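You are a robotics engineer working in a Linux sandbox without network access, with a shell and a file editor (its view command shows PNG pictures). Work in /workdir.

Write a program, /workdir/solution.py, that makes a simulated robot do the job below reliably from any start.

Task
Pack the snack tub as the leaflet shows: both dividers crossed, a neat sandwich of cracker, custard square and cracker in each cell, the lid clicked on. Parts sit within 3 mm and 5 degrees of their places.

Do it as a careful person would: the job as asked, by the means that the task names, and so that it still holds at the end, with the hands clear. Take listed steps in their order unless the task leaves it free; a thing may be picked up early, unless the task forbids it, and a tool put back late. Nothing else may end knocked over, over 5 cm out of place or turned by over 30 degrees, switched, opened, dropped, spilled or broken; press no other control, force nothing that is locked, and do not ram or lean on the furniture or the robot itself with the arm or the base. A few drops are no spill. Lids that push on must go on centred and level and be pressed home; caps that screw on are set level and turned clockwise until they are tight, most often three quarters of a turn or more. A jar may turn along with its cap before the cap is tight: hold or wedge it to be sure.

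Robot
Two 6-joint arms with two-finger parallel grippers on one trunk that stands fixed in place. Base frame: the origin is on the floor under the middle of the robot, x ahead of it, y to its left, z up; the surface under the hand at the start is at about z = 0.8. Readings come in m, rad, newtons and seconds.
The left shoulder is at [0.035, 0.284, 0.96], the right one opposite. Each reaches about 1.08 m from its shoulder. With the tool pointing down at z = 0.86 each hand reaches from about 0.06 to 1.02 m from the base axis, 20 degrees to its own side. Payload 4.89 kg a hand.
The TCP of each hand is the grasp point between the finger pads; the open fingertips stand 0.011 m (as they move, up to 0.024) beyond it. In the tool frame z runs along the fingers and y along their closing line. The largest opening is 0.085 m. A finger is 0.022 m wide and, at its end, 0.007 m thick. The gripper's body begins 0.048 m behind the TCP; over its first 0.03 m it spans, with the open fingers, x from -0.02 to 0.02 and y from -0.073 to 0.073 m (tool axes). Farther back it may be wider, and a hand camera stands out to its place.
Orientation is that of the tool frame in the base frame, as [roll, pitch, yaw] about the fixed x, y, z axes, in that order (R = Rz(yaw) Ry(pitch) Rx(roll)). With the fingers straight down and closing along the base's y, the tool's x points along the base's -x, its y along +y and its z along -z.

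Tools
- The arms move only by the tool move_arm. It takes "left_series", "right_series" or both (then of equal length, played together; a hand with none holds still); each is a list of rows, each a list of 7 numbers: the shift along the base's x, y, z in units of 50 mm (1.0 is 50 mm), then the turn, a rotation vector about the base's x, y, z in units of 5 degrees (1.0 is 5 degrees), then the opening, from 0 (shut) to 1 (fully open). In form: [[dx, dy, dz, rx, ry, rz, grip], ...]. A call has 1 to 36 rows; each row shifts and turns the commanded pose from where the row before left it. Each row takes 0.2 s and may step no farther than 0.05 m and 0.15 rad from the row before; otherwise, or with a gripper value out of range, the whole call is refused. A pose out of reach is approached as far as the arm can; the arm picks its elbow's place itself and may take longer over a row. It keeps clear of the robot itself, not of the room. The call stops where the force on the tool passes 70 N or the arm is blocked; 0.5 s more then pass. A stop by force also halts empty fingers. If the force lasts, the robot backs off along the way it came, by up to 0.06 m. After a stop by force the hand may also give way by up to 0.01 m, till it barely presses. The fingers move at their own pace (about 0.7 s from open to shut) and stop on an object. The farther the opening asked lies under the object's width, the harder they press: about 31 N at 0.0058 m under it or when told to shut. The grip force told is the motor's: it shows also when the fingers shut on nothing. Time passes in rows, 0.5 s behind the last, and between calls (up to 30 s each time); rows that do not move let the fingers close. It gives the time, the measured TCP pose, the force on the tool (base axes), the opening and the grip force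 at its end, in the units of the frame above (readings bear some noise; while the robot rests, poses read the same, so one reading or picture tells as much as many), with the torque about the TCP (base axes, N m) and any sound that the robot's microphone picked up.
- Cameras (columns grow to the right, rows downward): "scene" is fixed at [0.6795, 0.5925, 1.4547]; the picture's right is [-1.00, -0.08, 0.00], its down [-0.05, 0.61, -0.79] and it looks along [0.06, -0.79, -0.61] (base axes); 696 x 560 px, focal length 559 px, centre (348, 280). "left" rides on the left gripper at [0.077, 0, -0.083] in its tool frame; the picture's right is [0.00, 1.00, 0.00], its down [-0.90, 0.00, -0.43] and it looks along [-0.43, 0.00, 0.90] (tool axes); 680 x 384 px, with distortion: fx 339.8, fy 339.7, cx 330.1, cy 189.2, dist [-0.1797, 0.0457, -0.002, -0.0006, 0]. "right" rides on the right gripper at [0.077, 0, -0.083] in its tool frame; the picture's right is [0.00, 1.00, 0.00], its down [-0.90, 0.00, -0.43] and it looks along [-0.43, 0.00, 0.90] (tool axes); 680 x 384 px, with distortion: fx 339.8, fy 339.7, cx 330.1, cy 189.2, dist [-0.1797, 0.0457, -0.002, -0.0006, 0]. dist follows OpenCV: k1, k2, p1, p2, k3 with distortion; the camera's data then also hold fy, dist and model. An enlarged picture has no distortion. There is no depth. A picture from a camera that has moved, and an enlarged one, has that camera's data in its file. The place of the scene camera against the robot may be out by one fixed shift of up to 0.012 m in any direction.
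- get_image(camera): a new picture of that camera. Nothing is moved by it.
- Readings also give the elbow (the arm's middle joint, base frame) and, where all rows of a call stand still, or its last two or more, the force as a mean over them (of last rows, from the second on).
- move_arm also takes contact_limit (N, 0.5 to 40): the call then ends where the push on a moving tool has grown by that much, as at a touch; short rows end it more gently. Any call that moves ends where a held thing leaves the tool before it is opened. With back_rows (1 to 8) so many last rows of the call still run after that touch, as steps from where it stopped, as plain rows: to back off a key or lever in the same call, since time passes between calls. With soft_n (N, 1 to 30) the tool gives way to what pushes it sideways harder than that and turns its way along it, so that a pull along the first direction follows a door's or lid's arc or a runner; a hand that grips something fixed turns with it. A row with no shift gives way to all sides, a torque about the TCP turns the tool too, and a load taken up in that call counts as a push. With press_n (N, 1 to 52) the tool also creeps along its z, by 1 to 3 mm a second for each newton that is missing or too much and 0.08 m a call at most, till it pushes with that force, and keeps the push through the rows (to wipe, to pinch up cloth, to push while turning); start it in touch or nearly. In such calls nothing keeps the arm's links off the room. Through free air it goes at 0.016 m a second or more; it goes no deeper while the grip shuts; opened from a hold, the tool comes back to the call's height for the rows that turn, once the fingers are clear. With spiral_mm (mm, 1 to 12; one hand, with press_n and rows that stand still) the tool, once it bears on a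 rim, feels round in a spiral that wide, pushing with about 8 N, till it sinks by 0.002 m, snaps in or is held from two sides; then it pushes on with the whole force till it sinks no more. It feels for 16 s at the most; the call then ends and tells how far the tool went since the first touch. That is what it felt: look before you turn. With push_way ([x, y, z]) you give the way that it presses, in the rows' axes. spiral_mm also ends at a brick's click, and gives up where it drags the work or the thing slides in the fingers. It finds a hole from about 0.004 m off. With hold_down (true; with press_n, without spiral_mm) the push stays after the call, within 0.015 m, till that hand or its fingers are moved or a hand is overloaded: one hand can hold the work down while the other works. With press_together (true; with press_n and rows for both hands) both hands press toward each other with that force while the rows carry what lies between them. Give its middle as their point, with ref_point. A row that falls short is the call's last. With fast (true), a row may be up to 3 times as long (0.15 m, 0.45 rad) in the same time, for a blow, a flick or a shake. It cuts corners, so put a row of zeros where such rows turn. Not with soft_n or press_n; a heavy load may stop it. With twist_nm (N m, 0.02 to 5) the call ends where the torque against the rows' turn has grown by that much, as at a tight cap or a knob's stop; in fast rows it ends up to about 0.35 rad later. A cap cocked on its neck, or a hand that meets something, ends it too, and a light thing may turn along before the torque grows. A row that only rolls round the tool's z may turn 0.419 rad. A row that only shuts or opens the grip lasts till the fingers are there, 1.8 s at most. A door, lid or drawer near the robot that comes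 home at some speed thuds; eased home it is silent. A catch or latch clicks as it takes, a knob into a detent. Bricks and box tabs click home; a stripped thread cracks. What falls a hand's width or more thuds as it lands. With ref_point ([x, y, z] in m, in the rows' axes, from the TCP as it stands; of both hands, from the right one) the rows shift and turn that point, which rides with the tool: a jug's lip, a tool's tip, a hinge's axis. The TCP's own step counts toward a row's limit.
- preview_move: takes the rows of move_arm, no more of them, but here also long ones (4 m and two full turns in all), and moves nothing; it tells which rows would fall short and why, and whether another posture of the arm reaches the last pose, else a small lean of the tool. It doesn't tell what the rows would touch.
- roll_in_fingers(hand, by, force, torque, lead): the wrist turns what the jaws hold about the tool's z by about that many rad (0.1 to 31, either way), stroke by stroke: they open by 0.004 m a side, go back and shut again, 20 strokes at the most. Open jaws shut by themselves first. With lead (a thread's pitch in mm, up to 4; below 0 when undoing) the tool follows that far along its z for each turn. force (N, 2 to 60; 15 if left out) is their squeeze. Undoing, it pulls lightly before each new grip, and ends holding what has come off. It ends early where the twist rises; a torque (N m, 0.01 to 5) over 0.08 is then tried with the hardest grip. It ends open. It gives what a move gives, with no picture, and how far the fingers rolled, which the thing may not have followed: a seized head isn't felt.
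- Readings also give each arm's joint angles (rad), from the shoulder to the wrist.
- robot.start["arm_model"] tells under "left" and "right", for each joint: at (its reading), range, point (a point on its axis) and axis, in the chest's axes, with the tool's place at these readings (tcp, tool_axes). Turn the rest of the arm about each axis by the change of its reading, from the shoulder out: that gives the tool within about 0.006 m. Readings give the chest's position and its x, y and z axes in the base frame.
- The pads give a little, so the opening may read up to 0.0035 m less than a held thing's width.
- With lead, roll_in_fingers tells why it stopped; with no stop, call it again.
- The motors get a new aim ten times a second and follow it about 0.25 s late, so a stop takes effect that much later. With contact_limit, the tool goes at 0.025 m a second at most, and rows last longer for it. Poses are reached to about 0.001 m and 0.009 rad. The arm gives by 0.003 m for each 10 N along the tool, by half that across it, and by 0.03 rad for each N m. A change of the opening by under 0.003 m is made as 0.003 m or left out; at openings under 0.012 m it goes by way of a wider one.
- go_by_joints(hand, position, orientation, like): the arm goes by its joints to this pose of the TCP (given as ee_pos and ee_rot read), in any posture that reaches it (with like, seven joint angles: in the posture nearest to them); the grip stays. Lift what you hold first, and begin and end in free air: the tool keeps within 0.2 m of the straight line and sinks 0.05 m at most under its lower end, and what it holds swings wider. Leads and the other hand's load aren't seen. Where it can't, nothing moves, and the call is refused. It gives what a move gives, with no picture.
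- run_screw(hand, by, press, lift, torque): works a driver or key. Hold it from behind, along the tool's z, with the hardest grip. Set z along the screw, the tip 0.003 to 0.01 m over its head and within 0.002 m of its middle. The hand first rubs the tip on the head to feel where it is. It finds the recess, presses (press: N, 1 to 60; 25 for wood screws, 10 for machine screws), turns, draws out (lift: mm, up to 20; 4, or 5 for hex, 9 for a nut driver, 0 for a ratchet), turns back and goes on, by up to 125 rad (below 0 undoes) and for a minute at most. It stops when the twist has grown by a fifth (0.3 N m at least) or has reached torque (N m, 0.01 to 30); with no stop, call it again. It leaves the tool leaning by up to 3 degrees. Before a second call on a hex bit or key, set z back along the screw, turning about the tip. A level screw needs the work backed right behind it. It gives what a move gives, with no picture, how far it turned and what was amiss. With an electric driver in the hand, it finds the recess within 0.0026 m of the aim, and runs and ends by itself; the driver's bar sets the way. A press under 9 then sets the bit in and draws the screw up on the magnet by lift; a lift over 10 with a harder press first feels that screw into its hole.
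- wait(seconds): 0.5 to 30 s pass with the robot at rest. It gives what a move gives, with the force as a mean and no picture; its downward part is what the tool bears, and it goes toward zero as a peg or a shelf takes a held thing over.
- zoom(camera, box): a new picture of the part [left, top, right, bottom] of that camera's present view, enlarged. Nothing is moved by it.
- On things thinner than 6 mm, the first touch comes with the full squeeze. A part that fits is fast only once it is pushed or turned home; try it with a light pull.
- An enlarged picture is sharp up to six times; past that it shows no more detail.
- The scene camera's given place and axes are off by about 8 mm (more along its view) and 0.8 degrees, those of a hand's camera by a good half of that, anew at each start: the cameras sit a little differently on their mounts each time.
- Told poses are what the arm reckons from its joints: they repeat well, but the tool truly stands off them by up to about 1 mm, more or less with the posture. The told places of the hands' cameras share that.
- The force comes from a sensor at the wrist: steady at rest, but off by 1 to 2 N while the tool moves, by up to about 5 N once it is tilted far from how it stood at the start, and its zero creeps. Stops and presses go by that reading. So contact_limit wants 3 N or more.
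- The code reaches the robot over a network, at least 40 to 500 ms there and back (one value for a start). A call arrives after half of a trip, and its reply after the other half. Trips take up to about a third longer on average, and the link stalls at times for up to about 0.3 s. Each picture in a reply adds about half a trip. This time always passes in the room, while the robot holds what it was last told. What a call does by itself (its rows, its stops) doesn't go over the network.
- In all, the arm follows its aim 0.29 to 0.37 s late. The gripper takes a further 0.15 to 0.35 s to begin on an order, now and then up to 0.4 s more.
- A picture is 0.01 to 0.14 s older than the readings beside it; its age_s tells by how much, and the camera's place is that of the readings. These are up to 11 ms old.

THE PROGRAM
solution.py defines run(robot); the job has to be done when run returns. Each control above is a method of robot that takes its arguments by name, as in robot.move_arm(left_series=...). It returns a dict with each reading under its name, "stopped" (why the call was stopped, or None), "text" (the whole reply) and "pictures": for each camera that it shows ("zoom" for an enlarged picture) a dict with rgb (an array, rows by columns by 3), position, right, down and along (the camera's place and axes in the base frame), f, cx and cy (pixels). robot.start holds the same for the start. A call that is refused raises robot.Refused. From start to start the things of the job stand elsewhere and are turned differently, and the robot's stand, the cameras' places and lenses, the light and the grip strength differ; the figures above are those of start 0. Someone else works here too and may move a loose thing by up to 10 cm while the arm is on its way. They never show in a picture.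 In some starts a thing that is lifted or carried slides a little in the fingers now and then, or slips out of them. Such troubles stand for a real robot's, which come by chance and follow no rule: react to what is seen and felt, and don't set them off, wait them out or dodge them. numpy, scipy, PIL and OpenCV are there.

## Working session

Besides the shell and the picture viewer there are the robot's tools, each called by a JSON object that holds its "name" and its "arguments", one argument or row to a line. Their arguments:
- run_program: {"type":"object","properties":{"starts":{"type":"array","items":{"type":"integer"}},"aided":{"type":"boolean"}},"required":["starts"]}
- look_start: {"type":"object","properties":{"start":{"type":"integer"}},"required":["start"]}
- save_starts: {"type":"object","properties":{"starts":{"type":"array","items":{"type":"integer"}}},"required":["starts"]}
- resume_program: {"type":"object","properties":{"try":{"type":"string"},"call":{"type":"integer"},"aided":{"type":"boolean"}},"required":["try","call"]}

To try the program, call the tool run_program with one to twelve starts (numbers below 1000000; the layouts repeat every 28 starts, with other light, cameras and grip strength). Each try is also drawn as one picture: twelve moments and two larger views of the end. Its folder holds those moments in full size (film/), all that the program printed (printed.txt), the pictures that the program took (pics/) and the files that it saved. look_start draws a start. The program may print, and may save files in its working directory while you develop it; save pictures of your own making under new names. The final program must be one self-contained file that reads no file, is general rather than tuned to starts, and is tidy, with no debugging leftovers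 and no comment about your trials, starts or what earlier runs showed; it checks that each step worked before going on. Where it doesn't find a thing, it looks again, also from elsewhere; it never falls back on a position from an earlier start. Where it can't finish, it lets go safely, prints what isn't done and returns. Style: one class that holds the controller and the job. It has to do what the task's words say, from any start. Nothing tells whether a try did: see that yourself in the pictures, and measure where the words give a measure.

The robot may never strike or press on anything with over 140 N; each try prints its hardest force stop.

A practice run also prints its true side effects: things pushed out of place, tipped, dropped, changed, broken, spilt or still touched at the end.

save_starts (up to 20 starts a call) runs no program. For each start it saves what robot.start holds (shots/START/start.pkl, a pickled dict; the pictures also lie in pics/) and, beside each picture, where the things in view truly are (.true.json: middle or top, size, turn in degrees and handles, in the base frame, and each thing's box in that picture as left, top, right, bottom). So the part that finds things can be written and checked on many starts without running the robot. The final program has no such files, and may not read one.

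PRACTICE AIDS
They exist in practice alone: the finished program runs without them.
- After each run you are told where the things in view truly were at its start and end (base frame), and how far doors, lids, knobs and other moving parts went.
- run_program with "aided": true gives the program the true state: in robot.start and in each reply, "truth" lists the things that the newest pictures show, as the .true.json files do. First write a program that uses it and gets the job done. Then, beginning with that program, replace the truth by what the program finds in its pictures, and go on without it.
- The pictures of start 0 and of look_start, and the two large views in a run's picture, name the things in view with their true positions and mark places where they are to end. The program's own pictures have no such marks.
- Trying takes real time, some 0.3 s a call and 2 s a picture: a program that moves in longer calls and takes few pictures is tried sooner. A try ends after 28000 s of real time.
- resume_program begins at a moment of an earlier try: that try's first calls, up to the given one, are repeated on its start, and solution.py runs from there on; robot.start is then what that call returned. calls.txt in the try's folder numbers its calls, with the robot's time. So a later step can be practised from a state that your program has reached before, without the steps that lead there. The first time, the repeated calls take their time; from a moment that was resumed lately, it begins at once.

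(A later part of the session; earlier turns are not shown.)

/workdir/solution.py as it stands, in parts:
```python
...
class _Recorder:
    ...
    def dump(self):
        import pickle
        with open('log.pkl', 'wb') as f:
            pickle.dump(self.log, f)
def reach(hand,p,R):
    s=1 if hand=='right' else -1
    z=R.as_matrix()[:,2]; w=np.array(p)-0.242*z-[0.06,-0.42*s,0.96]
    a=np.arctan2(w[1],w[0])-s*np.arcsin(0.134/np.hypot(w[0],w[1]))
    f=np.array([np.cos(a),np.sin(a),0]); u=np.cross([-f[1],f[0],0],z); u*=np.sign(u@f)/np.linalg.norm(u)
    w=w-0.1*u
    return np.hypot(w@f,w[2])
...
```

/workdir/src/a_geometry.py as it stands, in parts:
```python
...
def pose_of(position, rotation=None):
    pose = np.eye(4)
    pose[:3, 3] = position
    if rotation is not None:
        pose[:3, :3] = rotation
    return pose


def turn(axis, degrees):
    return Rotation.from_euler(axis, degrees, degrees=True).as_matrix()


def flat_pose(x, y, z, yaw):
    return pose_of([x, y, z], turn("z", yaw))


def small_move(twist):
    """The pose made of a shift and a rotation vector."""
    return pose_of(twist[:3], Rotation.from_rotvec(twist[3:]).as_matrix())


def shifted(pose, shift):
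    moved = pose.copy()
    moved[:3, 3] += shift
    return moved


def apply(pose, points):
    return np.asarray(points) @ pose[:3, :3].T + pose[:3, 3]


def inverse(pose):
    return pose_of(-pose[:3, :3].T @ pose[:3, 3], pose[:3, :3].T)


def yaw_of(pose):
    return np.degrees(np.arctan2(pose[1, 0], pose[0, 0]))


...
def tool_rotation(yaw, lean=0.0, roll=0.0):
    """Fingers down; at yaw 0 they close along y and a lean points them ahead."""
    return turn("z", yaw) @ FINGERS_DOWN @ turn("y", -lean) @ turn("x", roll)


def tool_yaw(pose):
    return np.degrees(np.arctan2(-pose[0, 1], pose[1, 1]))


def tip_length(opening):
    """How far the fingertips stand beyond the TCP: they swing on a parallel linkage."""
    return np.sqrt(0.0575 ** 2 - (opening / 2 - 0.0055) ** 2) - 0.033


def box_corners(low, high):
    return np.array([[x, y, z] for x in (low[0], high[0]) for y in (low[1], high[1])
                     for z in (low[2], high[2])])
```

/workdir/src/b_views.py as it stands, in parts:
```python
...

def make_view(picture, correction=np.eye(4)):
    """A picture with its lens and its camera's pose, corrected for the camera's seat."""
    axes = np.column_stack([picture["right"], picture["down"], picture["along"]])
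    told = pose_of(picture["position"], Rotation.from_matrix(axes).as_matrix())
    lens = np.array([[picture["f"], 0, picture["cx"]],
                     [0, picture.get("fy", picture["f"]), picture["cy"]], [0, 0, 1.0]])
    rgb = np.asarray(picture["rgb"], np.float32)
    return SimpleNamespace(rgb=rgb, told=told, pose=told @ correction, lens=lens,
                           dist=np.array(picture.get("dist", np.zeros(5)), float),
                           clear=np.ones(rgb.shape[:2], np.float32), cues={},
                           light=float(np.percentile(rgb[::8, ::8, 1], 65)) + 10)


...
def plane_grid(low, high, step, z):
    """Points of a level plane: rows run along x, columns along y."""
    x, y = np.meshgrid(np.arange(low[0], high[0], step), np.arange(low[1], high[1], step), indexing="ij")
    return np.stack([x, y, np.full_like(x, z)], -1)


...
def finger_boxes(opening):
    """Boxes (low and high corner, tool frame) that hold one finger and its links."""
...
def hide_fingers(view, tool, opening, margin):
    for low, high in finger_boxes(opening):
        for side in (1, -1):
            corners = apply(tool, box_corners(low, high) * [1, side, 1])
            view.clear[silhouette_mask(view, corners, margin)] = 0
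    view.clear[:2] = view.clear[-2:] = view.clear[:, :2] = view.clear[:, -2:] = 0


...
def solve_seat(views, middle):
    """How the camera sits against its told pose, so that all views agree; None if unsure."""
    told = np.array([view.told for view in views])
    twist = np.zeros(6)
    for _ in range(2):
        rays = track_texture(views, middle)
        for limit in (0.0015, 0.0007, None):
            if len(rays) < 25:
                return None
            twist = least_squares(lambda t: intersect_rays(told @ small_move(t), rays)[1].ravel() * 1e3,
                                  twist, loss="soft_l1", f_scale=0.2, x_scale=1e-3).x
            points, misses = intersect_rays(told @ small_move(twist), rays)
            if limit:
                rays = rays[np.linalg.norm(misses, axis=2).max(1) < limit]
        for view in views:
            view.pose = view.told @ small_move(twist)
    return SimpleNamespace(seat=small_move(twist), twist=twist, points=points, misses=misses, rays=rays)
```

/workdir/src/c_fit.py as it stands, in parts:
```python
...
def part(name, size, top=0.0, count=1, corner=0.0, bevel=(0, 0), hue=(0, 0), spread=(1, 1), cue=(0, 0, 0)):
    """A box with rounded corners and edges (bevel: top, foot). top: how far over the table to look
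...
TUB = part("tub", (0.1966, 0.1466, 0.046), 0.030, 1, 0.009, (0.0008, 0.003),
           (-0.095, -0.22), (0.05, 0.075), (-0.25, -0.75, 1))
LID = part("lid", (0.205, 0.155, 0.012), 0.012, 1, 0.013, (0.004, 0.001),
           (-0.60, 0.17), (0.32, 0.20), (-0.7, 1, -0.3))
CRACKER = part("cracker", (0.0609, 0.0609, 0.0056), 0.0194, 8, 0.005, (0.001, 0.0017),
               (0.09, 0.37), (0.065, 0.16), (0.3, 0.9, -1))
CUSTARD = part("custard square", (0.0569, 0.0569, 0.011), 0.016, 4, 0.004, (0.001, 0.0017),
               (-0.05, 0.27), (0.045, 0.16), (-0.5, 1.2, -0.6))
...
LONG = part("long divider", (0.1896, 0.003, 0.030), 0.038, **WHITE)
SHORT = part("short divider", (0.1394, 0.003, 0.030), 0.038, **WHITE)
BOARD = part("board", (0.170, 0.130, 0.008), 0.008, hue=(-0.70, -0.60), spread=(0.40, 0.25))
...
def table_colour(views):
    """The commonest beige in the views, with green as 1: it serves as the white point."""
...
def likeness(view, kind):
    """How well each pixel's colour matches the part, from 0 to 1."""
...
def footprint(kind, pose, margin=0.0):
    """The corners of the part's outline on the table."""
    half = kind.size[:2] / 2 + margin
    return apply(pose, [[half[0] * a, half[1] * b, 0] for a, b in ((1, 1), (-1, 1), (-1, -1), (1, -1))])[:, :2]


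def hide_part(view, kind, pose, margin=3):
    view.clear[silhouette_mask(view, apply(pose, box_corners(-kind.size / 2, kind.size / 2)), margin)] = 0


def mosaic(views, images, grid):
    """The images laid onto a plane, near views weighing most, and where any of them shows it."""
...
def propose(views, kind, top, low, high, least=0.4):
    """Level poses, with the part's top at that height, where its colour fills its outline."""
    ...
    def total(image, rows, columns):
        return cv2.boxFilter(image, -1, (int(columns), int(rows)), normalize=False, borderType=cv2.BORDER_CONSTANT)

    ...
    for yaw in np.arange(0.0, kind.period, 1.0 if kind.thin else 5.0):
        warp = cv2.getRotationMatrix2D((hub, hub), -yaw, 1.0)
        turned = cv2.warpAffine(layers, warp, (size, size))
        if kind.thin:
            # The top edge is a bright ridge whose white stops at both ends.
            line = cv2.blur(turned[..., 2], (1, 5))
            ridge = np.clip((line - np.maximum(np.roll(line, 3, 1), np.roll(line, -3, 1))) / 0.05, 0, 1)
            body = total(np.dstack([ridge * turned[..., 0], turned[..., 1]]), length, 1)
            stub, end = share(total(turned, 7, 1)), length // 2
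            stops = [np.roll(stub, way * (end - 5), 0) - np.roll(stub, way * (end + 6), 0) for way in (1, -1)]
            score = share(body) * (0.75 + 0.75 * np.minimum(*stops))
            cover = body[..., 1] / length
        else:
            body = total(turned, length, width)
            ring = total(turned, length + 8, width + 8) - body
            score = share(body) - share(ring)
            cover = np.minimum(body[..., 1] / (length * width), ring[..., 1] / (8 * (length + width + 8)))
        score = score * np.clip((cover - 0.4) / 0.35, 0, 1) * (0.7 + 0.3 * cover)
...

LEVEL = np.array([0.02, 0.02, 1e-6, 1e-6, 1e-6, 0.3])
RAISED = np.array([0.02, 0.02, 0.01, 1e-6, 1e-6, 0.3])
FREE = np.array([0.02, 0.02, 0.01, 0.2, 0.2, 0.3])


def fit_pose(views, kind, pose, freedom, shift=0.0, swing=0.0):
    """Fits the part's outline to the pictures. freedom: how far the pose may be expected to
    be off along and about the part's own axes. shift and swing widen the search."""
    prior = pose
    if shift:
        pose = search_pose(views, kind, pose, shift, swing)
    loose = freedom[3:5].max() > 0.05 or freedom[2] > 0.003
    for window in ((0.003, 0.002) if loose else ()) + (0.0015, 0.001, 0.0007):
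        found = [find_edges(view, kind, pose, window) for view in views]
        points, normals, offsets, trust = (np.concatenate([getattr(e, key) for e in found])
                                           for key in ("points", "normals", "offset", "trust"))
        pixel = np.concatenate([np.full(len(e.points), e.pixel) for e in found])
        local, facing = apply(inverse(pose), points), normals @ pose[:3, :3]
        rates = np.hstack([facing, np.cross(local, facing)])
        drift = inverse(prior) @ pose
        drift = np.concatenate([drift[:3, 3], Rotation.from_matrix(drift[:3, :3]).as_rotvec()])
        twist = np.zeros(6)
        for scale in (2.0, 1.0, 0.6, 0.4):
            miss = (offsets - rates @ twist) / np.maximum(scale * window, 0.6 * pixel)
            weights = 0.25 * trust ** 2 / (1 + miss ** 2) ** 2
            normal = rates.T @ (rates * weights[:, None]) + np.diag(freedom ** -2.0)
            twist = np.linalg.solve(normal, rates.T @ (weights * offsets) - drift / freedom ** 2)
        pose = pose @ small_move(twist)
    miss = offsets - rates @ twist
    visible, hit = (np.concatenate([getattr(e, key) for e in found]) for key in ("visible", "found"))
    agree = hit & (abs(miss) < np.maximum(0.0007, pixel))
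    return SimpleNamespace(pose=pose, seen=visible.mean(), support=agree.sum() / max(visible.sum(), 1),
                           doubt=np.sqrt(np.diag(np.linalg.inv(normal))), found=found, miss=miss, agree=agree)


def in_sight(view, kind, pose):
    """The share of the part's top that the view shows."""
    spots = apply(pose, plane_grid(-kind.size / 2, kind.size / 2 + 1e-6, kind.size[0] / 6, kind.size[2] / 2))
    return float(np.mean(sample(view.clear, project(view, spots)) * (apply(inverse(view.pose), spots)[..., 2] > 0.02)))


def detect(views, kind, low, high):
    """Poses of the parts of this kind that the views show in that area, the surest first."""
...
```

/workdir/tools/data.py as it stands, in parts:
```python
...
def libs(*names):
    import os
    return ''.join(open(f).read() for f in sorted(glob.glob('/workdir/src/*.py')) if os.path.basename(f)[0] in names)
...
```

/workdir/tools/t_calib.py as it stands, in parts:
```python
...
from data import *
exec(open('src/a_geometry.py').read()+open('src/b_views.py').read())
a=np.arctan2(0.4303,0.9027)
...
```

```bash
cd /workdir && python3 - <<'EOF'
s=open('src/c_fit.py').read()
s=s.replace("            stub, end = share(total(turned, 7, 1)), length // 2\n",
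"            stub, end = total(turned[..., 0] + 0.6 * (1 - turned[..., 1]), 7, 1) / 7, length // 2\n")
s=s.replace('''LEVEL = np.array([0.02, 0.02, 1e-6, 1e-6, 1e-6, 0.3])
RAISED = np.array([0.02, 0.02, 0.01, 1e-6, 1e-6, 0.3])
FREE = np.array([0.02, 0.02, 0.01, 0.2, 0.2, 0.3])
''','''LEVEL = np.array([0.02, 0.02, 1e-6, 1e-6, 1e-6, 0.3])
RAISED = np.array([0.02, 0.02, 0.01, 1e-6, 1e-6, 0.3])
FREE = np.array([0.02, 0.02, 0.01, 0.2, 0.2, 0.3])
TRACKED = np.array([0.001, 0.001, 1e-6, 1e-6, 1e-6, 0.01])
''')
s=s.replace("return SimpleNamespace(pose=pose, seen=visible.mean()","return SimpleNamespace(pose=pose, seen=visible.mean()")
open('src/c_fit.py','w').write(s)
s=open('src/b_views.py').read()
s=s.replace('''def make_view(picture, correction=np.eye(4)):
    """A picture with its lens and its camera's pose, corrected for the camera's seat."""''','''def make_view(picture, correction=np.eye(4), rise=0.0):
    """A picture with its lens and its camera's pose, corrected for the camera's seat."""''')
s=s.replace('''told = pose_of(picture["position"], Rotation''','''told = pose_of(np.add(picture["position"], rise * UP), Rotation''')
s=s.replace("return SimpleNamespace(seat=small_move(twist), twist=twist, points=points, misses=misses, rays=rays)","return SimpleNamespace(seat=small_move(twist), points=points)")
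open('src/b_views.py','w').write(s)
EOF
cat > src/d_plan.py <<'EOF'


# ---------------------------------------------------------------- reach

ARM_BASE = {"right": np.array([0.06, -0.42, 0.96]), "left": np.array([0.06, 0.42, 0.96])}
LONGEST_SPAN = 0.808
WIDEST_YAW = 128.0
CAMERA = pose_of([0.077, 0.0, -0.083], turn("y", -25.486) @ turn("z", 90))


def span(hand, positions, rotation):
    """How far upper arm and forearm must span for the tool to stand at each position."""
    along = rotation[:, 2]
    wrist = np.asarray(positions) - 0.242 * along - ARM_BASE[hand]
    aside = np.arcsin(0.134 / np.hypot(wrist[..., 0], wrist[..., 1])) * (1 if hand == "right" else -1)
    heading = np.arctan2(wrist[..., 1], wrist[..., 0]) - aside
    ahead = np.stack([np.cos(heading), np.sin(heading), 0 * heading], -1)
    link = np.cross(along, np.cross(UP, ahead))
    wrist = wrist - 0.1 * link / np.linalg.norm(link, axis=-1, keepdims=True)
    return np.hypot((wrist * ahead).sum(-1), wrist[..., 2])


def reaches(hand, tool):
    return abs(tool_yaw(tool)) < WIDEST_YAW and span(hand, tool[:3, 3], tool[:3, :3]) <= LONGEST_SPAN


def drawn_in(hand, tool):
    """The pose, moved toward the arm's base as far as it is out of reach."""
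    inward = (ARM_BASE[hand] - tool[:3, 3]) * [1, 1, 0]
    while (excess := span(hand, tool[:3, 3], tool[:3, :3]) - LONGEST_SPAN - 0.002) > 0:
        tool = shifted(tool, inward / np.linalg.norm(inward) * (excess + 0.0002))
    return tool


def viewpoint(target, yaw, lean, distance, roll=0.0):
    """The tool pose whose camera looks at the target from that distance."""
    camera = pose_of(target, tool_rotation(yaw, lean, roll) @ CAMERA[:3, :3])
    return camera @ pose_of([0, 0, -distance]) @ inverse(CAMERA)


# ---------------------------------------------------------------- places and grasps

RIM_Z = TABLE_Z + TUB.size[2]
TUB_FLOOR, TUB_WALL = 0.003, 0.0027
LEANS = (0.0, 5.0, 10.0, 15.0, 20.0)
HANDLE = np.array([0.060, 0.014, 0.016])
RACK = part("rack", (0.340, 0.135, 0.014))
STAND = part("divider stand", (0.120, 0.095, 0.018))


def place_in_tub(kind, x, y, over_floor, yaw):
    """A part's place in the tub's frame. The fingers close along the place's y."""
    return flat_pose(x, y, TUB_FLOOR + over_floor + (kind.size[2] - TUB.size[2]) / 2, yaw)


CELLS = [(x, y) for x in (-0.0485, 0.0485) for y in (-0.036, 0.036)]
LAYERS = [(CRACKER, 0.0), (CUSTARD, CRACKER.size[2]), (CRACKER, CRACKER.size[2] + CUSTARD.size[2])]
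STEPS = [(LONG, place_in_tub(LONG, 0, 0, 0, 0)), (SHORT, place_in_tub(SHORT, 0, 0, 0, 90))]
STEPS += [(kind, place_in_tub(kind, x, y, height, 90)) for kind, height in LAYERS for x, y in CELLS]
STEPS += [(LID, place_in_tub(LID, 0, 0, 0.034, 0))]


def grasp(tips, yaw, lean, width, ready, squeeze, release, cost=0.0):
    """tool: the tool's pose in the part's frame; then the openings before, in and after the grip."""
    tool = pose_of(tips, tool_rotation(yaw, lean)) @ pose_of([0, 0, -tip_length(width)])
    return SimpleNamespace(tool=tool, width=width, ready=ready, squeeze=squeeze, release=release,
                           cost=cost + abs(lean) / 10)


def grasps(kind):
    """The ways to hold a part; its symmetric turns come on top."""
    half = kind.size / 2
    for lean in LEANS:
        corner = 0.011 * np.sin(np.radians(lean))
        if kind is CRACKER:
            yield grasp([0, 0, corner + 0.0008 - half[2]], 0, lean, kind.size[1], 0.069, 0.057, 0.0635)
        elif kind is CUSTARD:
            yield grasp([0, 0, corner + 0.002 - half[2]], 0, lean, kind.size[1], 0.066, 0.0535, 0.061)
        elif kind is LID:
            yield grasp([0, 0, corner + 0.002 + half[2]], 90, lean, HANDLE[0], 0.078, 0.0, 0.072)
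        elif kind.thin:
            # Held off its middle, so that the camera sees the near end and the fingers miss the crossing.
            yield grasp([-0.030 if kind is LONG else -0.020, 0, 0.001], 0, lean, kind.size[1], 0.022, 0.0, 0.016)
        else:
            for yaw, wall in ((0, half[1] - TUB_WALL / 2), (90, half[0] - TUB_WALL / 2)):
                for side in (1, -1):
                    for along in (0.0, 0.035, -0.035):
                        tips = turn("z", yaw) @ [along, side * wall, half[2] - 0.016]
                        yield grasp(tips, yaw, lean, TUB_WALL, 0.022, 0.0, 0.018, 20 * abs(along) + yaw / 300)


def turns_of(pose, period):
    return [pose @ flat_pose(0, 0, 0, angle) for angle in np.arange(0, 360, period)]


def underside(kind, pose):
    return apply(pose, box_corners(-kind.size / 2, kind.size / 2))[:, 2].min()


def over_rim(kind, pose):
    """The part's pose just clear of the tub's rim."""
    return shifted(pose, UP * max(RIM_Z + 0.005 - underside(kind, pose), 0.0))


def distance_to(kind, pose, points):
    """Signed distance of points from a part's box."""
    beyond = abs(apply(inverse(pose), points)) - kind.size / 2
    return np.linalg.norm(np.maximum(beyond, 0), axis=-1) + np.minimum(beyond.max(-1), 0)


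def finger_clearance(tool, opening, obstacles):
    """The least distance of the fingers from the obstacles, sideways or above them."""
    points = np.concatenate([np.stack(np.meshgrid(*np.linspace(low, high, 6).T), -1).reshape(-1, 3)
                             for low, high in finger_boxes(opening)])
    points = apply(tool, np.concatenate([points, points * [1, -1, 1]]))
    return min([0.02] + [distance_to(kind, pose, points).min() for kind, pose in obstacles])


def rim_points(kind, pose, margin=0.0):
    """Points all round a part's outline, at the height of its middle."""
    corners = footprint(kind, pose, margin)
    points = np.linspace(corners, np.roll(corners, 1, 0), 12).reshape(-1, 2)
    return np.column_stack([points, np.full(len(points), pose[2, 3])])


def flat_gap(kind, pose, other_kind, other):
    """The gap between two parts as seen from above; below zero where they overlap."""
    a, b = flat_pose(*pose[:2, 3], 0, yaw_of(pose)), flat_pose(*other[:2, 3], 0, yaw_of(other))
    return min(distance_to(other_kind, b, rim_points(kind, a)).min(), distance_to(kind, a, rim_points(other_kind, b)).min())


def packing_effort(hand, tub, shifts):
    """For the tub moved by each shift, how much the tool must lean to get to all its places."""
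    needs = []
    for kind, place in STEPS[:6] + STEPS[-1:]:
        need = np.full(len(shifts), np.inf)
        for goal in turns_of(over_rim(kind, tub @ place), 180):
            for hold in grasps(kind):
                tool = goal @ hold.tool
                if abs(tool_yaw(tool)) < WIDEST_YAW - 8:
                    within = span(hand, tool[:3, 3] + shifts, tool[:3, :3]) < LONGEST_SPAN - 0.006
                    need[within] = np.minimum(need[within], hold.cost)
        needs.append(need)
    return np.max(needs, 0) + np.mean(needs, 0)
EOF
cat > src/e_job.py <<'EOF'


# ---------------------------------------------------------------- the robot

PACKER, HELPER = "right", "left"
PARTS = (TUB, LID, CRACKER, CUSTARD, LONG, SHORT)
BENCH = (np.array([0.45, -0.80]), np.array([1.08, 0.45]))
PARKED = {"right": (0.46, -0.50, 1.08), "left": (0.46, 0.50, 1.08)}
OVERVIEW = {"right": [(0.62, -0.10, 0), (0.82, -0.12, 12), (0.82, -0.45, 12), (0.60, -0.45, 0)],
            "left": [(0.62, 0.15, 0), (0.82, 0.15, 12)]}
CALIBRATION_VIEWS = [(0, -25, 0.20, 0), (0, 0, 0.24, 0), (80, -10, 0.22, 0), (40, -15, 0.30, 15),
                     (0, 15, 0.30, 0), (-40, -15, 0.30, -15), (-80, -10, 0.22, 0)]
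TRAVEL_Z = 0.885


class SnackPacker:
    """The arms' controller and the packing job.

    All poses are kept as the hand cameras see them. A LookupError means that a thing is not
    where or as it was thought to be and is answered by looking again; a RuntimeError ends the job.
    """

    def __init__(self, robot):
        self.robot, self.reply = robot, robot.start
        self.hands = {name: SimpleNamespace(aim=self.told_pose(name), error=np.zeros(6), opening=MAX_OPENING,
                                            seat=None, rise=0.0, white=np.ones(3, np.float32), load=None)
                      for name in ARM_BASE}
        self.known = {kind.name: [] for kind in PARTS}
        self.fixtures = []
        self.packed = []

    # ------------------------------------------------------------ moving

    def told_pose(self, hand):
        rotation = Rotation.from_euler("xyz", self.reply[hand + "_ee_rot"]).as_matrix()
        return pose_of(self.reply[hand + "_ee_pos"], rotation)

    def tool(self, hand):
        """Where the tool stands: its aim and the error that the last picture showed."""
        arm = self.hands[hand]
        return pose_of(arm.aim[:3, 3] + arm.error[:3], small_move(arm.error)[:3, :3] @ arm.aim[:3, :3])

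    def play(self, hand, rows, **options):
        """Plays rows of shifts and turns; True if they ran to their end."""
        arm = self.hands[hand]
        for first in range(0, len(rows), 36):
            batch = np.array(rows[first:first + 36])
            series = np.column_stack([batch[:, :3] / 0.05, np.degrees(batch[:, 3:]) / 5,
                                      np.full(len(batch), arm.opening / MAX_OPENING)])
            self.reply = self.robot.move_arm(**{hand + "_series": series.tolist()}, **options)
            if self.reply["stopped"]:
                arm.aim = self.told_pose(hand)
                return False
            for row in batch:
                arm.aim = pose_of(arm.aim[:3, 3] + row[:3], small_move(row)[:3, :3] @ arm.aim[:3, :3])
        return True

    def glide(self, hand, *poses, step=0.04, **options):
        """Runs the tool along straight lines through the poses; True if it arrived."""
        rows, at = [], self.tool(hand)
        for goal in poses:
            start = at
            spin = Rotation.from_matrix(goal[:3, :3] @ start[:3, :3].T).as_rotvec()
            shift = goal[:3, 3] - start[:3, 3]
            count = int(np.ceil(max(np.linalg.norm(shift) / step, np.linalg.norm(spin) / min(0.13, 5 * step), 1e-6)))
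            for share in np.linspace(0, 1, count + 1)[1:]:
                rotation = Rotation.from_rotvec(share * spin).as_matrix() @ start[:3, :3]
                next_pose = drawn_in(hand, pose_of(start[:3, 3] + share * shift, rotation))
                rows.append([*(next_pose[:3, 3] - at[:3, 3]), *(spin / count)])
                at = next_pose
        return self.play(hand, rows + [np.zeros(6)], **options)

    def move(self, hand, *poses, **options):
        if not self.glide(hand, *poses, **options):
            raise LookupError("the arm was stopped: " + str(self.reply["stopped"]))

    def travel(self, hand, goal, height=TRAVEL_Z, **options):
        """Goes up, over and down; wide turns are made nearer to the robot and never through its back."""
        start = self.tool(hand)
        if gap(start, goal) < 0.01 and abs(tool_yaw(goal) - tool_yaw(start)) < 10:
            return self.move(hand, goal, **options)
        way = [shifted(pose, UP * max(height - pose[2, 3], 0.0)) for pose in (start, goal)]
        swing = tool_yaw(goal) - tool_yaw(start)
        if abs(swing) > 100:
            way.insert(1, pose_of((way[0][:3, 3] + way[1][:3, 3]) / 2 - [0.05, 0, 0], turn("z", swing / 2) @ start[:3, :3]))
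        return self.move(hand, *way, goal, **options)

    def set_opening(self, hand, opening):
        """Moves the fingers alone and gives the opening that they came to."""
        self.hands[hand].opening = opening
        for _ in range(3):
            if self.play(hand, [np.zeros(6)]):
                break
        return self.reply[hand + "_gripper_width"]

    def park(self, hand):
        self.travel(hand, pose_of(PARKED[hand], tool_rotation(0)), 1.05)

    def take_turn(self, hand):
        """Clears the other arm out of this one's way."""
        other = HELPER if hand == PACKER else PACKER
        if np.linalg.norm(self.tool(other)[:3, 3] - PARKED[other]) > 0.02:
            self.park(other)

    # ------------------------------------------------------------ seeing

    def look(self, hand):
        """A new view from the hand. It also renews the tool's error and the pose of what it holds."""
        arm = self.hands[hand]
        picture = self.robot.get_image(camera=hand)["pictures"][hand]
        view = make_view(picture, np.eye(4) if arm.seat is None else arm.seat, arm.rise)
        view.rgb /= arm.white
        tool = view.told @ inverse(CAMERA)
        spin = Rotation.from_matrix(tool[:3, :3] @ arm.aim[:3, :3].T).as_rotvec()
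        arm.error = np.concatenate([tool[:3, 3] - arm.aim[:3, 3], spin])
        hide_fingers(view, tool, self.reply[hand + "_gripper_width"], 16 if arm.seat is None else 5)
        if arm.load:
            self.measure_load(view, tool, arm.load)
        return view

    def measure_load(self, view, tool, load):
        kind = load.kind
        if kind.thin or kind is TUB:
            freedom = np.array([0.005, 0.002, 1e-6, 1e-6, 1e-6, 0.02])
        elif kind is LID:
            freedom = np.array([0.002, 0.005, 0.001, 0.03, 0.003, 0.03])
        else:
            freedom = np.array([0.005, 0.002, 0.001, 0.003, 0.03, 0.03])
        fit = fit_pose([view], kind, tool @ load.pose, freedom, 0.004, 1.0 if kind.thin else 3.0)
        if fit.support < 0.5:
            raise LookupError(f"the {kind.name} isn't in the fingers as it should be")
        load.pose = inverse(tool) @ fit.pose
        hide_part(view, kind, fit.pose)

    def look_at(self, hand, target, distance, yaw=0.0):
        """Looks at a point, leaning out as far as the reach asks."""
        options = [viewpoint(target, yaw, lean, distance) for lean in range(0, 31, 5)]
        self.travel(hand, next((pose for pose in options if reaches(hand, pose)), options[-1]))
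        return self.look(hand)

    def scan(self, hand, count=None):
        self.take_turn(hand)
        views = []
        for x, y, lean in OVERVIEW[hand][:count]:
            self.travel(hand, pose_of([x, y, 1.08], tool_rotation(0, lean)))
            views.append(self.look(hand))
        return views

    def calibrate(self, hand):
        """Finds the camera's white point and seat, and the table's height, from views of the crackers."""
        arm = self.hands[hand]
        for count in (2, None):
            arm.white = np.ones(3, np.float32)
            views = self.scan(hand, count)
            arm.white = table_colour(views)
            for view in views:
                view.rgb /= arm.white
            crackers = [pose[:3, 3] for _, pose in propose(views, CRACKER, CRACKER.top, *BENCH, least=0.5)]
            if len(crackers) < 4:
                continue
            middle = np.mean(sorted(crackers, key=lambda spot: np.linalg.norm(spot - ARM_BASE[hand]))[:4], 0)
            middle[2] = CRACKER.top
            views = []
            for yaw, lean, distance, roll in CALIBRATION_VIEWS:
                self.travel(hand, viewpoint(middle, yaw, lean, distance, roll))
                views.append(self.look(hand))
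            solved = solve_seat(views, middle)
            heights = solved.points[abs(solved.points[:, 2] - CRACKER.top) < 0.006, 2] if solved else []
            if len(heights) > 15:
                arm.seat, arm.rise = solved.seat, CRACKER.top - np.median(heights)
                return
        raise RuntimeError(f"the {hand} camera could not be calibrated")

    def survey(self):
        """Looks over the whole bench and lists what lies on it."""
        views = self.scan(HELPER) + self.scan(PACKER)
        for kind in PARTS:
            self.known[kind.name] = []
            self.notice(views, kind, *BENCH)
            if kind is TUB and self.known[TUB.name]:
                for view in views:
                    hide_part(view, TUB, self.tub, 4)
        if not self.fixtures:
            self.find_fixtures(views)

    def find_fixtures(self, views):
        """The board by its colour; the rack and the stand by what they carry."""
        def box_round(kind, points):
            (x, y), size, yaw = cv2.minAreaRect(np.float32(points))
            return kind, flat_pose(x, y, TABLE_Z + kind.size[2] / 2, yaw + 90 * (size[1] > size[0]))

        grid = plane_grid(*BENCH, 0.002, BOARD.top)
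        blue = (mosaic(views, [likeness(view, BOARD) for view in views], grid)[0] > 0.6).astype(np.uint8)
        blue = cv2.morphologyEx(blue, cv2.MORPH_OPEN, np.ones((3, 3)))
        count, labels, stats, _ = cv2.connectedComponentsWithStats(cv2.dilate(blue, np.ones((15, 15))))
        if count > 1:
            largest = labels == 1 + stats[1:, cv2.CC_STAT_AREA].argmax()
            self.fixtures.append(box_round(BOARD, grid[largest & (blue > 0)][:, :2]))
        racked = [pose for pose in self.known[CRACKER.name] if abs(pose[2, 3] - CRACKER.top + 0.003) < 0.007]
        if racked:
            self.fixtures.append(box_round(RACK, np.concatenate([footprint(CRACKER, pose) for pose in racked])))
        dividers = self.known[LONG.name] + self.known[SHORT.name]
        if dividers:
            x, y = np.mean([pose[:2, 3] for pose in dividers], 0)
            self.fixtures.append((STAND, flat_pose(x, y, TABLE_Z + STAND.size[2] / 2, yaw_of(dividers[0]))))

    def notice(self, views, kind, low, high):
        """Renews the list of loose parts of one kind from what the views show of an area."""
        packed = [self.tub @ place for other, place in self.packed if other is kind]
        found = [pose for _, pose in detect(views, kind, low, high) if all(gap(pose, p) > 0.015 for p in packed)]

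        def should_show(pose):
            inside = (pose[:2, 3] > low + 0.01).all() and (pose[:2, 3] < high - 0.01).all()
            return inside and any(in_sight(view, kind, pose) > 0.9 for view in views)

        unseen = [pose for pose in self.known[kind.name]
                  if not should_show(pose) and all(gap(pose, other) > 0.04 for other in found)]
        self.known[kind.name] = (found + unseen)[:kind.count - len(packed)]
        return found[:kind.count - len(packed)]

    def locate(self, hand, kind, guess):
        """Measures the part nearest to a guessed pose from two close views; looks farther if need be."""
        near = 0.19 if kind.size[0] < 0.1 else 0.23
        for distance in (near, near, 0.33, near):
            target = guess[:3, 3]
            heading = np.degrees(np.arctan2(*(target - ARM_BASE[hand])[1::-1]))
            first = self.look_at(hand, target, distance, heading - 25)
            views = [first, self.look_at(hand, target, distance, heading + 25)]
            if kind.thin:
                for view in views:
                    hide_part(view, TUB, self.tub, 4)
            found = self.notice(views, kind, target[:2] - 0.13, target[:2] + 0.13)
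            if found:
                pose = min(found, key=lambda pose: gap(pose, guess))
                if gap(pose, guess) < 0.03 and distance == near:
                    return pose, views
                guess = pose
        raise LookupError(f"no {kind.name} is where one was seen")

    @property
    def tub(self):
        if not self.known[TUB.name]:
            raise LookupError("the tub is not in sight")
        return self.known[TUB.name][0]

    def track_tub(self, hand, view):
        """Follows the tub's small shifts in a view; finds it anew if it was moved. True if it stayed."""
        fit = fit_pose([view], TUB, self.tub, TRACKED * [3, 3, 1, 1, 1, 2], 0.003, 1.0)
        if fit.support > 0.6:
            self.known[TUB.name] = [fit.pose]
            return True
        self.locate(hand, TUB, self.tub)
        return False

    def obstacles(self, but):
        """All that stands on the table, except what is at the given pose."""
        loose = [(kind, pose) for kind in PARTS for pose in self.known[kind.name] if gap(pose, but) > 0.01]
        return loose + self.fixtures

    # ------------------------------------------------------------ handling

    def choose_grasp(self, hand, kind, pose, goal):
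        """The best grasp that reaches both the part and its goal, with the part's turn for it."""
        obstacles = [(other, at) for other, at in self.obstacles(pose) if gap(at, pose) < 0.3]
        options = []
        for hold in grasps(kind):
            ends = [end for end in turns_of(goal, 180) if reaches(hand, self.hover(kind, end) @ hold.tool)]
            for start in turns_of(pose, kind.period):
                tool = start @ hold.tool
                if not ends or not reaches(hand, shifted(tool, 0.012 * UP)):
                    continue
                swing = min(abs(tool_yaw(end @ hold.tool) - tool_yaw(tool)) for end in ends)
                tight = max(0.006 - finger_clearance(tool, hold.ready, obstacles), 0.0)
                cost = hold.cost + swing / 200 + 1000 * tight
                if kind.thin:
                    cost += 0.6 * (tool[:2, 0] @ (self.tub - pose)[:2, 3] < 0)
                options.append((cost, hold, start))
        return min(options, key=lambda option: option[0])[1:] if options else None

    def hover(self, kind, goal):
        """Where a part waits over its goal: clear of the rim if that goal is in the tub."""
        if kind is not TUB and flat_gap(kind, goal, TUB, self.tub) < 0:
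            return over_rim(kind, goal)
        return shifted(goal, 0.008 * UP)

    def pick(self, hand, kind, pose, views, hold):
        """Takes a measured part, checking on the way down that it is still there."""
        arm = self.hands[hand]
        freedom = FREE if kind.period == 90.0 else LEVEL
        arm.opening = hold.ready
        for height in (0.035, 0.006 + kind.size[2] / 2 if kind.period == 90.0 else 0.020):
            self.travel(hand, shifted(pose @ hold.tool, height * UP), step=0.04 if height > 0.03 else 0.008)
            view = self.look(hand)
            if fit_pose([view], kind, pose, TRACKED * [3, 3, 1, 1, 1, 3]).support < 0.55:
                raise LookupError(f"the {kind.name} has moved")
            views = views + [view]
            pose = fit_pose(views, kind, pose, freedom).pose
        tool = pose @ hold.tool
        self.move(hand, shifted(tool, self.tool(hand)[2, 3] * UP - tool[2, 3] * UP))
        self.move(hand, tool, step=0.003, contact_limit=5)
        width = self.set_opening(hand, hold.squeeze)
        if abs(width - hold.width + 0.001) > 0.004:
            raise LookupError(f"the fingers closed to {width * 1000:.0f} mm on the {kind.name}")
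        centred = inverse(hold.tool)
        centred[[0, 2], 3] = (inverse(self.tool(hand)) @ pose)[[0, 2], 3]
        arm.load = SimpleNamespace(kind=kind, pose=centred, hold=hold)
        if kind is not TUB:
            self.known[kind.name] = [other for other in self.known[kind.name] if gap(other, pose) > 0.02]
        self.move(hand, shifted(self.tool(hand), (0.006 if kind is TUB else 0.014) * UP), step=0.005)
        self.look(hand)

    def tool_for(self, hand, goal):
        """The tool pose that sets the held part at the goal, or at its half turn if that is handier."""
        load, yaw = self.hands[hand].load, tool_yaw(self.tool(hand))
        tools = [end @ inverse(load.pose) for end in turns_of(goal, 180)]
        rise = self.hover(load.kind, goal)[:3, 3] - goal[:3, 3]

        def cost(tool):
            excess = max(span(hand, tool[:3, 3] + rise, tool[:3, :3]) - LONGEST_SPAN, 0.0)
            return abs(tool_yaw(tool) - yaw) + 1e5 * excess + 1e4 * (abs(tool_yaw(tool)) > WIDEST_YAW + 5)

        return min(tools, key=cost)

    def carry(self, hand, goal):
        """Brings the held part over its goal, no higher than what is in its way asks."""
        load = self.hands[hand].load
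        kind, start = load.kind, self.tool(hand) @ load.pose
        tool = self.tool_for(hand, goal)
        swing = tool_yaw(tool) - tool_yaw(self.tool(hand))
        way = [flat_pose(*(start[:3, 3] + share * (goal - start)[:3, 3]), yaw_of(start) + share * swing)
               for share in np.linspace(0, 1, 12)]
        tops = [at[2, 3] + (0.022 if other is LID else other.size[2] / 2 + 0.003 * (other is CUSTARD))
                for other, at in self.obstacles(start)
                if any(flat_gap(kind, pose, other, at) < (0.004 if kind is TUB else 0.03) for pose in way)]
        height = max(tops + [TABLE_Z]) + 0.007 + self.tool(hand)[2, 3] - underside(kind, start)
        self.travel(hand, shifted(tool, self.hover(kind, goal)[:3, 3] - goal[:3, 3]), height, step=0.025)

    def line_up(self, hand, place, tolerance):
        """Holds the part over its place in the tub till one view shows the two in line."""
        kind = self.hands[hand].load.kind
        self.carry(hand, self.tub @ place)
        for _ in range(7):
            if not self.track_tub(hand, self.look(hand)):
                self.carry(hand, self.tub @ place)
                continue
            goal = self.tub @ place
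            tool = shifted(self.tool_for(hand, goal), self.hover(kind, goal)[:3, 3] - goal[:3, 3])
            corners = apply(self.hands[hand].load.pose, box_corners(-kind.size / 2, kind.size / 2))
            miss = abs(apply(tool, corners) - apply(self.tool(hand), corners))[:, :2].max()
            self.move(hand, tool, step=0.005)
            if miss < tolerance:
                return
        if miss > 3 * tolerance:
            raise LookupError(f"the {kind.name} doesn't come into line with the tub")

    def release(self, hand):
        """Lets go and lifts the fingers straight out."""
        arm = self.hands[hand]
        opening, arm.load = arm.load.hold.release, None
        self.set_opening(hand, opening)
        tool = self.tool(hand)
        self.move(hand, shifted(tool, 0.012 * UP), step=0.004)
        self.move(hand, shifted(tool, max(TRAVEL_Z - tool[2, 3], 0.03) * UP), step=0.012)

    def set_down(self, hand, goal):
        """Puts the held part on the table or the rack."""
        kind = self.hands[hand].load.kind
        self.carry(hand, goal)
        self.look(hand)
        self.glide(hand, self.tool_for(hand, goal), step=0.002, contact_limit=4)
        self.release(hand)
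        self.known[kind.name] = [goal] + self.known[kind.name][:kind.count - 1]

    # ------------------------------------------------------------ the job

    def make_tub_reachable(self):
        """Shifts and turns the tub, if need be, to a free spot where the arm gets to all its cells."""
        tub, views = self.locate(PACKER, TUB, self.tub)
        obstacles = self.obstacles(tub)
        ground = cv2.convexHull(np.float32(np.concatenate([footprint(kind, pose) for kind, pose in obstacles + [(TUB, tub)]])))
        shifts = plane_grid((-0.2, -0.2), (0.2, 0.2), 0.005, 0.0).reshape(-1, 3)
        spots = []
        for angle in range(-90, 90, 5):
            turned = tub @ flat_pose(0, 0, 0, angle)
            costs = packing_effort(PACKER, turned, shifts) + 0.7 + 8 * np.linalg.norm(shifts, axis=1) + abs(angle) / 150
            spots += [(cost, turned, shift) for cost, shift in zip(costs, shifts) if np.isfinite(cost)]
        staying = packing_effort(PACKER, tub, np.zeros((1, 3)))[0]
        for cost, turned, shift in sorted(spots, key=lambda spot: spot[0]):
            if cost > staying:
                return
            goal = shifted(turned, shift)
            if all(cv2.pointPolygonTest(ground, tuple(corner), True) > -0.01 for corner in footprint(TUB, goal)) \
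                    and all(flat_gap(TUB, goal, kind, pose) > (0.016 if kind is CUSTARD else 0.008)
                            for kind, pose in obstacles if gap(goal, pose) < 0.13 + kind.size[0]):
                choice = self.choose_grasp(PACKER, TUB, tub, goal)
                if choice:
                    self.pick(PACKER, TUB, choice[1], views, choice[0])
                    self.set_down(PACKER, goal)
                    self.locate(PACKER, TUB, goal)
                    return
        if not np.isfinite(staying):
            raise RuntimeError("the tub can't be brought within reach")

    def hand_across(self, kind, guess):
        """The helping arm moves a part that is out of the packing arm's reach onto the rack."""
        self.take_turn(HELPER)
        pose, views = self.locate(HELPER, kind, guess)
        others = [(other, at) for other, at in self.obstacles(pose) if other is not RACK]
        for rack in [at for other, at in self.fixtures if other is RACK]:
            rack = max(turns_of(rack, 180), key=lambda at: at[1, 0])
            height = (RACK.size[2] + kind.size[2]) / 2
            if kind is LID:
                spots = [flat_pose(along, 0, height, 0) for along in (0.0, -0.03, 0.03, -0.06, 0.06)]
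            else:
                spots = [flat_pose(x, y, height, 90) for x in (-0.045, -0.135, 0.045) for y in (0.035, -0.035)]
            for goal in [rack @ spot for spot in spots]:
                if all(flat_gap(kind, goal, other, at) > 0.004 for other, at in others):
                    choice = self.choose_grasp(HELPER, kind, pose, goal)
                    if choice:
                        self.pick(HELPER, kind, choice[1], views, choice[0])
                        self.set_down(HELPER, goal)
                        return
        raise RuntimeError(f"the {kind.name} is out of reach")

    def fetch(self, kind, place):
        """Gets a part of this kind into the packing hand."""
        for _ in range(3):
            if not self.known[kind.name]:
                raise LookupError(f"no {kind.name} is in sight")
            guess = min(self.known[kind.name], key=lambda pose: np.linalg.norm(pose[:3, 3] - ARM_BASE[PACKER]))
            if self.choose_grasp(PACKER, kind, guess, self.tub @ place):
                self.take_turn(PACKER)
                guess, views = self.locate(PACKER, kind, guess)
                choice = self.choose_grasp(PACKER, kind, guess, self.tub @ place)
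                if choice:
                    return self.pick(PACKER, kind, choice[1], views, choice[0])
            self.hand_across(kind, guess)
        raise LookupError(f"the {kind.name} stays out of reach")

    def insert_divider(self, kind, place):
        self.line_up(PACKER, place, 0.0003)
        goal = self.tool_for(PACKER, self.tub @ place)
        while (left := self.tool(PACKER)[2, 3] - goal[2, 3]) > -0.002:
            self.move(PACKER, shifted(self.tool(PACKER), -0.002 * UP))
            print("  left %.1f" % (left * 1e3 - 2), self.reply["right_wrist_force"], self.reply["right_torque"])
        self.look(PACKER)
        self.release(PACKER)
        self.track_tub(PACKER, self.look(PACKER))

    def lay_food(self, kind, place):
        self.line_up(PACKER, place, 0.0007)
        goal = self.tool_for(PACKER, self.tub @ place)
        self.move(PACKER, shifted(self.tool(PACKER), (goal[2, 3] + 0.008 - self.tool(PACKER)[2, 3]) * UP), step=0.004, contact_limit=5)
        self.look(PACKER)
        goal = self.tool_for(PACKER, self.tub @ place)
        self.move(PACKER, shifted(goal, 0.0005 * UP), step=0.002, contact_limit=4)
        self.release(PACKER)
        self.track_tub(PACKER, self.look(PACKER))

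    def close_lid(self, kind, place):
        self.line_up(PACKER, place, 0.0004)
        goal = self.tool_for(PACKER, self.tub @ place)
        while (left := self.tool(PACKER)[2, 3] - goal[2, 3]) > -0.015 and self.reply["right_wrist_force"][2] < 35:
            self.move(PACKER, shifted(self.tool(PACKER), -0.002 * UP))
            print("  left %.1f" % (left * 1e3 - 2), self.reply["right_wrist_force"], self.reply["right_torque"],
                  [line for line in self.reply["text"].splitlines() if "sound" in line or "click" in line])
        self.look(PACKER)
        self.release(PACKER)
        self.look(PACKER)

    def run(self):
        for hand in (PACKER, HELPER):
            self.calibrate(hand)
        self.survey()
        self.make_tub_reachable()
        for kind, place in STEPS:
            self.fetch(kind, place)
            (self.insert_divider if kind.thin else self.close_lid if kind is LID else self.lay_food)(kind, place)
            self.packed.append((kind, place))
        self.park(PACKER)


def run(robot):
    SnackPacker(robot).run()
EOF
cat > tools/devtail.py <<'EOF'


# ---- development harness ----
import pickle as _pk, traceback as _tb, time as _time
_LOG = []
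class _Recorder:
    def __init__(self, robot):
        self._r, self.start, self.Refused = robot, robot.start, robot.Refused
        _LOG.append(dict(call='start', args={}, reply=robot.start, notes=[]))
    def __getattr__(self, name):
        fn = getattr(self._r, name)
        def call(**kw):
            reply = fn(**kw)
            import sys
            f, st = sys._getframe(1), []
            while f:
                if 'self' in f.f_locals and f.f_code.co_name not in ('call', 'play', 'glide', 'wrapped'): st.append(f.f_code.co_name)
                f = f.f_back
            _LOG.append(dict(call=name, args=kw, reply=reply, stack=st[::-1], notes=[]))
            return reply
        return call
_fit0, _view0 = fit_pose, make_view
def make_view(*a, **k):
    v = _view0(*a, **k); v.index = len(_LOG) - 1; return v
def fit_pose(views, kind, pose, freedom, shift=0.0, swing=0.0):
    import sys
    r = _fit0(views, kind, pose, freedom, shift, swing)
    if _LOG: _LOG[-1]['notes'].append(dict(by=sys._getframe(1).f_code.co_name, kind=kind.name, views=[v.index for v in views], prior=pose, freedom=freedom, shift=shift, swing=swing, pose=r.pose, support=r.support, seen=r.seen, doubt=r.doubt))
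    return r
_look0 = SnackPacker.look
def _look(self, hand):
    n = len(_LOG); arm = self.hands[hand]
    try: return _look0(self, hand)
    finally:
        if len(_LOG) > n: _LOG[n]['state'] = dict(seat=arm.seat, rise=arm.rise, white=arm.white, width=self.reply[hand + '_gripper_width'], load=None if not arm.load else (arm.load.kind.name, arm.load.pose, arm.load.hold.tool), error=arm.error.copy(), known={k: list(v) for k, v in self.known.items()}, fixtures=[(k.name, p) for k, p in self.fixtures])
SnackPacker.look = _look
_run0 = run
def run(robot):
    try:
        (globals().get('experiment') or _run0)(_Recorder(robot))
    except Exception:
        _tb.print_exc(limit=-4); print(_tb.format_exc(limit=-4))
    finally:
        with open('log.pkl', 'wb') as f: _pk.dump(_LOG, f)
EOF
cat > tools/build.sh <<'EOF'
#!/bin/bash
# build.sh [final|dev] [experiment.py]
cd /workdir
cat src/[a-e]_*.py > /tmp/sol.py
[ "$1" != final ] && cat tools/devtail.py $2 >> /tmp/sol.py
python3 -c "exec(open('/tmp/sol.py').read())" && cp /tmp/sol.py solution.py && wc -l solution.py
EOF
chmod +x tools/build.sh; tools/build.sh dev; python3 - <<'EOF'
import sys; sys.path.insert(0,'/workdir/tools')
from data import *
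exec(libs('a','b','c','d'))
print(CAMERA)
print(span('right',[0.96,-0.42,0.9],tool_rotation(0)),span('right',[0.96,-0.42,0.9],tool_rotation(0,10)),span('left',[0.96,0.42,0.9],tool_rotation(0,10)))
EOF
```

```text
1149 solution.py
[[ 0.     -0.9027 -0.4303  0.077 ]
 [ 1.      0.      0.      0.    ]
 [ 0.     -0.4303  0.9027 -0.083 ]
 [ 0.      0.      0.      1.    ]]
0.8106628721275236 0.7660760456408451 0.7660760456408451
```

{"name": "run_program", "arguments": {
  "starts": [0],
  "aided": true
}}

```text
start 0: the program ran to its end; ended at 290 s after 185 calls; force stops 0; side effects: cs cracker4 is still touched; picture: runs/008_start0/film.png
truly, at the start (base frame, m): snack tub middle [0.894, -0.205, 0.823], turned 91.0 degrees; long divider middle [0.891, -0.437, 0.823], turned -104.0 degrees; short divider middle [0.836, -0.424, 0.823], turned -104.0 degrees; plain cracker middle [0.662, 0.111, 0.817], turned -90.0 degrees; plain cracker middle [0.732, 0.109, 0.817], turned -90.0 degrees; custard square middle [0.649, -0.247, 0.813], turned -93.0 degrees; plain cracker middle [0.66, 0.021, 0.817], turned -92.0 degrees; plain cracker middle [0.73, 0.019, 0.817], turned -93.0 degrees; custard square middle [0.74, -0.354, 0.813], turned -19.0 degrees; plain cracker middle [0.658, -0.069, 0.817], turned -92.0 degrees; plain cracker middle [0.728, -0.071, 0.817], turned -93.0 degrees; custard square middle [0.718, -0.471, 0.805], turned 70.0 degrees; plain cracker middle [0.657, -0.159, 0.817], turned -89.0 degrees; plain cracker middle [0.727, -0.161, 0.817], turned -90.0 degrees; custard square middle [0.759, -0.254, 0.813], turned 168.0 degrees; snack tub lid middle [0.898, 0.083, 0.814], turned -87.0 degrees
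truly, at the end (base frame, m): snack tub middle [0.993, -0.23, 0.823], turned 110.0 degrees; long divider middle [1.022, -0.216, 0.819], turned -50.0 degrees; short divider middle [0.994, -0.231, 0.845], turned 19.0 degrees; plain cracker middle [0.662, 0.111, 0.817], turned -90.0 degrees; plain cracker middle [0.732, 0.109, 0.817], turned -90.0 degrees; custard square middle [0.649, -0.247, 0.813], turned -93.0 degrees; plain cracker middle [0.66, 0.021, 0.817], turned -92.0 degrees; plain cracker middle [0.73, 0.019, 0.817], turned -93.0 degrees; custard square middle [0.74, -0.354, 0.813], turned -19.0 degrees; plain cracker middle [0.658, -0.069, 0.817], turned -92.0 degrees; plain cracker middle [0.728, -0.071, 0.817], turned -93.0 degrees; custard square middle [0.718, -0.471, 0.805], turned 70.0 degrees; plain cracker middle [0.933, -0.247, 0.866], turned -92.0 degrees; plain cracker middle [0.727, -0.161, 0.817], turned -90.0 degrees; custard square middle [0.759, -0.254, 0.813], turned 168.0 degrees; snack tub lid middle [0.898, 0.083, 0.814], turned -87.0 degrees
0.01, 0.0]
  left 32.0 [-0.1, -0.1, 0.0] [0.02, -0.01, 0.0]
  left 30.0 [0.3, 0.1, 2.6] [0.0, -0.05, 0.02]
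  left 28.0 [0.1, 0.0, 4.7] [0.02, -0.18, 0.02]
  left 26.0 [0.0, -0.5, 5.7] [0.05, -0.3, 0.0]
  left 24.0 [0.2, 0.4, 5.9] [-0.06, -0.24, 0.0]
  left 22.0 [-1.7, -0.6, 6.9] [0.04, -0.12, -0.02]
  left 20.0 [-2.3, -0.4, 7.0] [0.01, -0.25, -0.01]
  left 18.0 [-2.9, -0.6, 9.6] [0.02, -0.25, -0.01]
  left 16.0 [-3.0, -1.3, 12.8] [0.08, -0.13, 0.0]
  left 14.0 [-1.3, -0.8, 14.6] [0.05, -0.19, 0.0]
  left 12.0 [-1.9, 0.4, 17.9] [0.13, -0.16, 0.0]
  left 10.0 [-2.4, -1.2, 21.3] [0.05, -0.07, 0.0]
  left 8.0 [-2.8, -1.6, 23.5] [0.11, -0.05, 0.0]
  left 6.0 [-3.5, -1.4, 26.9] [0.06, -0.01, -0.01]
  left 4.0 [-3.8, 0.2, 28.9] [0.11, 0.03, -0.02]
  left 2.0 [-3.5, -1.9, 32.1] [0.12, 0.12, -0.02]
  left -0.0 [-1.5, -1.3, 32.4] [0.08, 0.04, -0.02]
  left -2.0 [-0.4, -0.8, 32.6] [0.02, 0.13, -0.03]
Traceback (most recent call last):
  File "solution.py", line 962, in line_up
    self.carry(hand, self.tub @ place)
    ~~~~~~~~~~^^^^^^^^^^^^^^^^^^^^^^^^
  File "solution.py", line 957, in carry
    self.travel(hand, shifted(tool, self.hover(kind, goal)[:3, 3] - goal[:3, 3]), height, step=0.025)
    ~~~~~~~~~~~^^^^^^^^^^^^^^^^^^^^^^^^^^^^^^^^^^^^^^^^^^^^^^^^^^^^^^^^^^^^^^^^^^^^^^^^^^^^^^^^^^^^^^
  File "solution.py", line 707, in travel
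    return self.move(hand, *way, goal, **options)
           ~~~~~~~~~^^^^^^^^^^^^^^^^^^^^^^^^^^^^^
  File "solution.py", line 696, in move
    raise LookupError("the arm was stopped: " + str(self.reply["stopped"]))
LookupError: the arm was stopped: stopped in row 16 (right hand): the held thing left the tool; the commanded pose is now the measured one
Traceback (most recent call last):
  File "solution.py", line 962, in line_up
    self.carry(hand, self.tub @ place)
    ~~~~~~~~~~^^^^^^^^^^^^^^^^^^^^^^^^
  File "solution.py", line 957, in carry
    self.travel(hand, shifted(tool, self.hover(kind, goal)[:3, 3] - goal[:3, 3]), height, step=0.025)
    ~~~~~~~~~~~^^^^^^^^^^^^^^^^^^^^^^^^^^^^^^^^^^^^^^^^^^^^^^^^^^^^^^^^^^^^^^^^^^^^^^^^^^^^^^^^^^^^^^
  File "solution.py", line 707, in travel
    return self.move(hand, *way, goal, **options)
           ~~~~~~~~~^^^^^^^^^^^^^^^^^^^^^^^^^^^^^
  File "solution.py", line 696, in move
    raise LookupError("the arm was stopped: " + str(self.reply["stopped"]))
LookupError: the arm was stopped: stopped in row 16 (right hand): the held thing left the tool; the commanded pose is now the measured one
```

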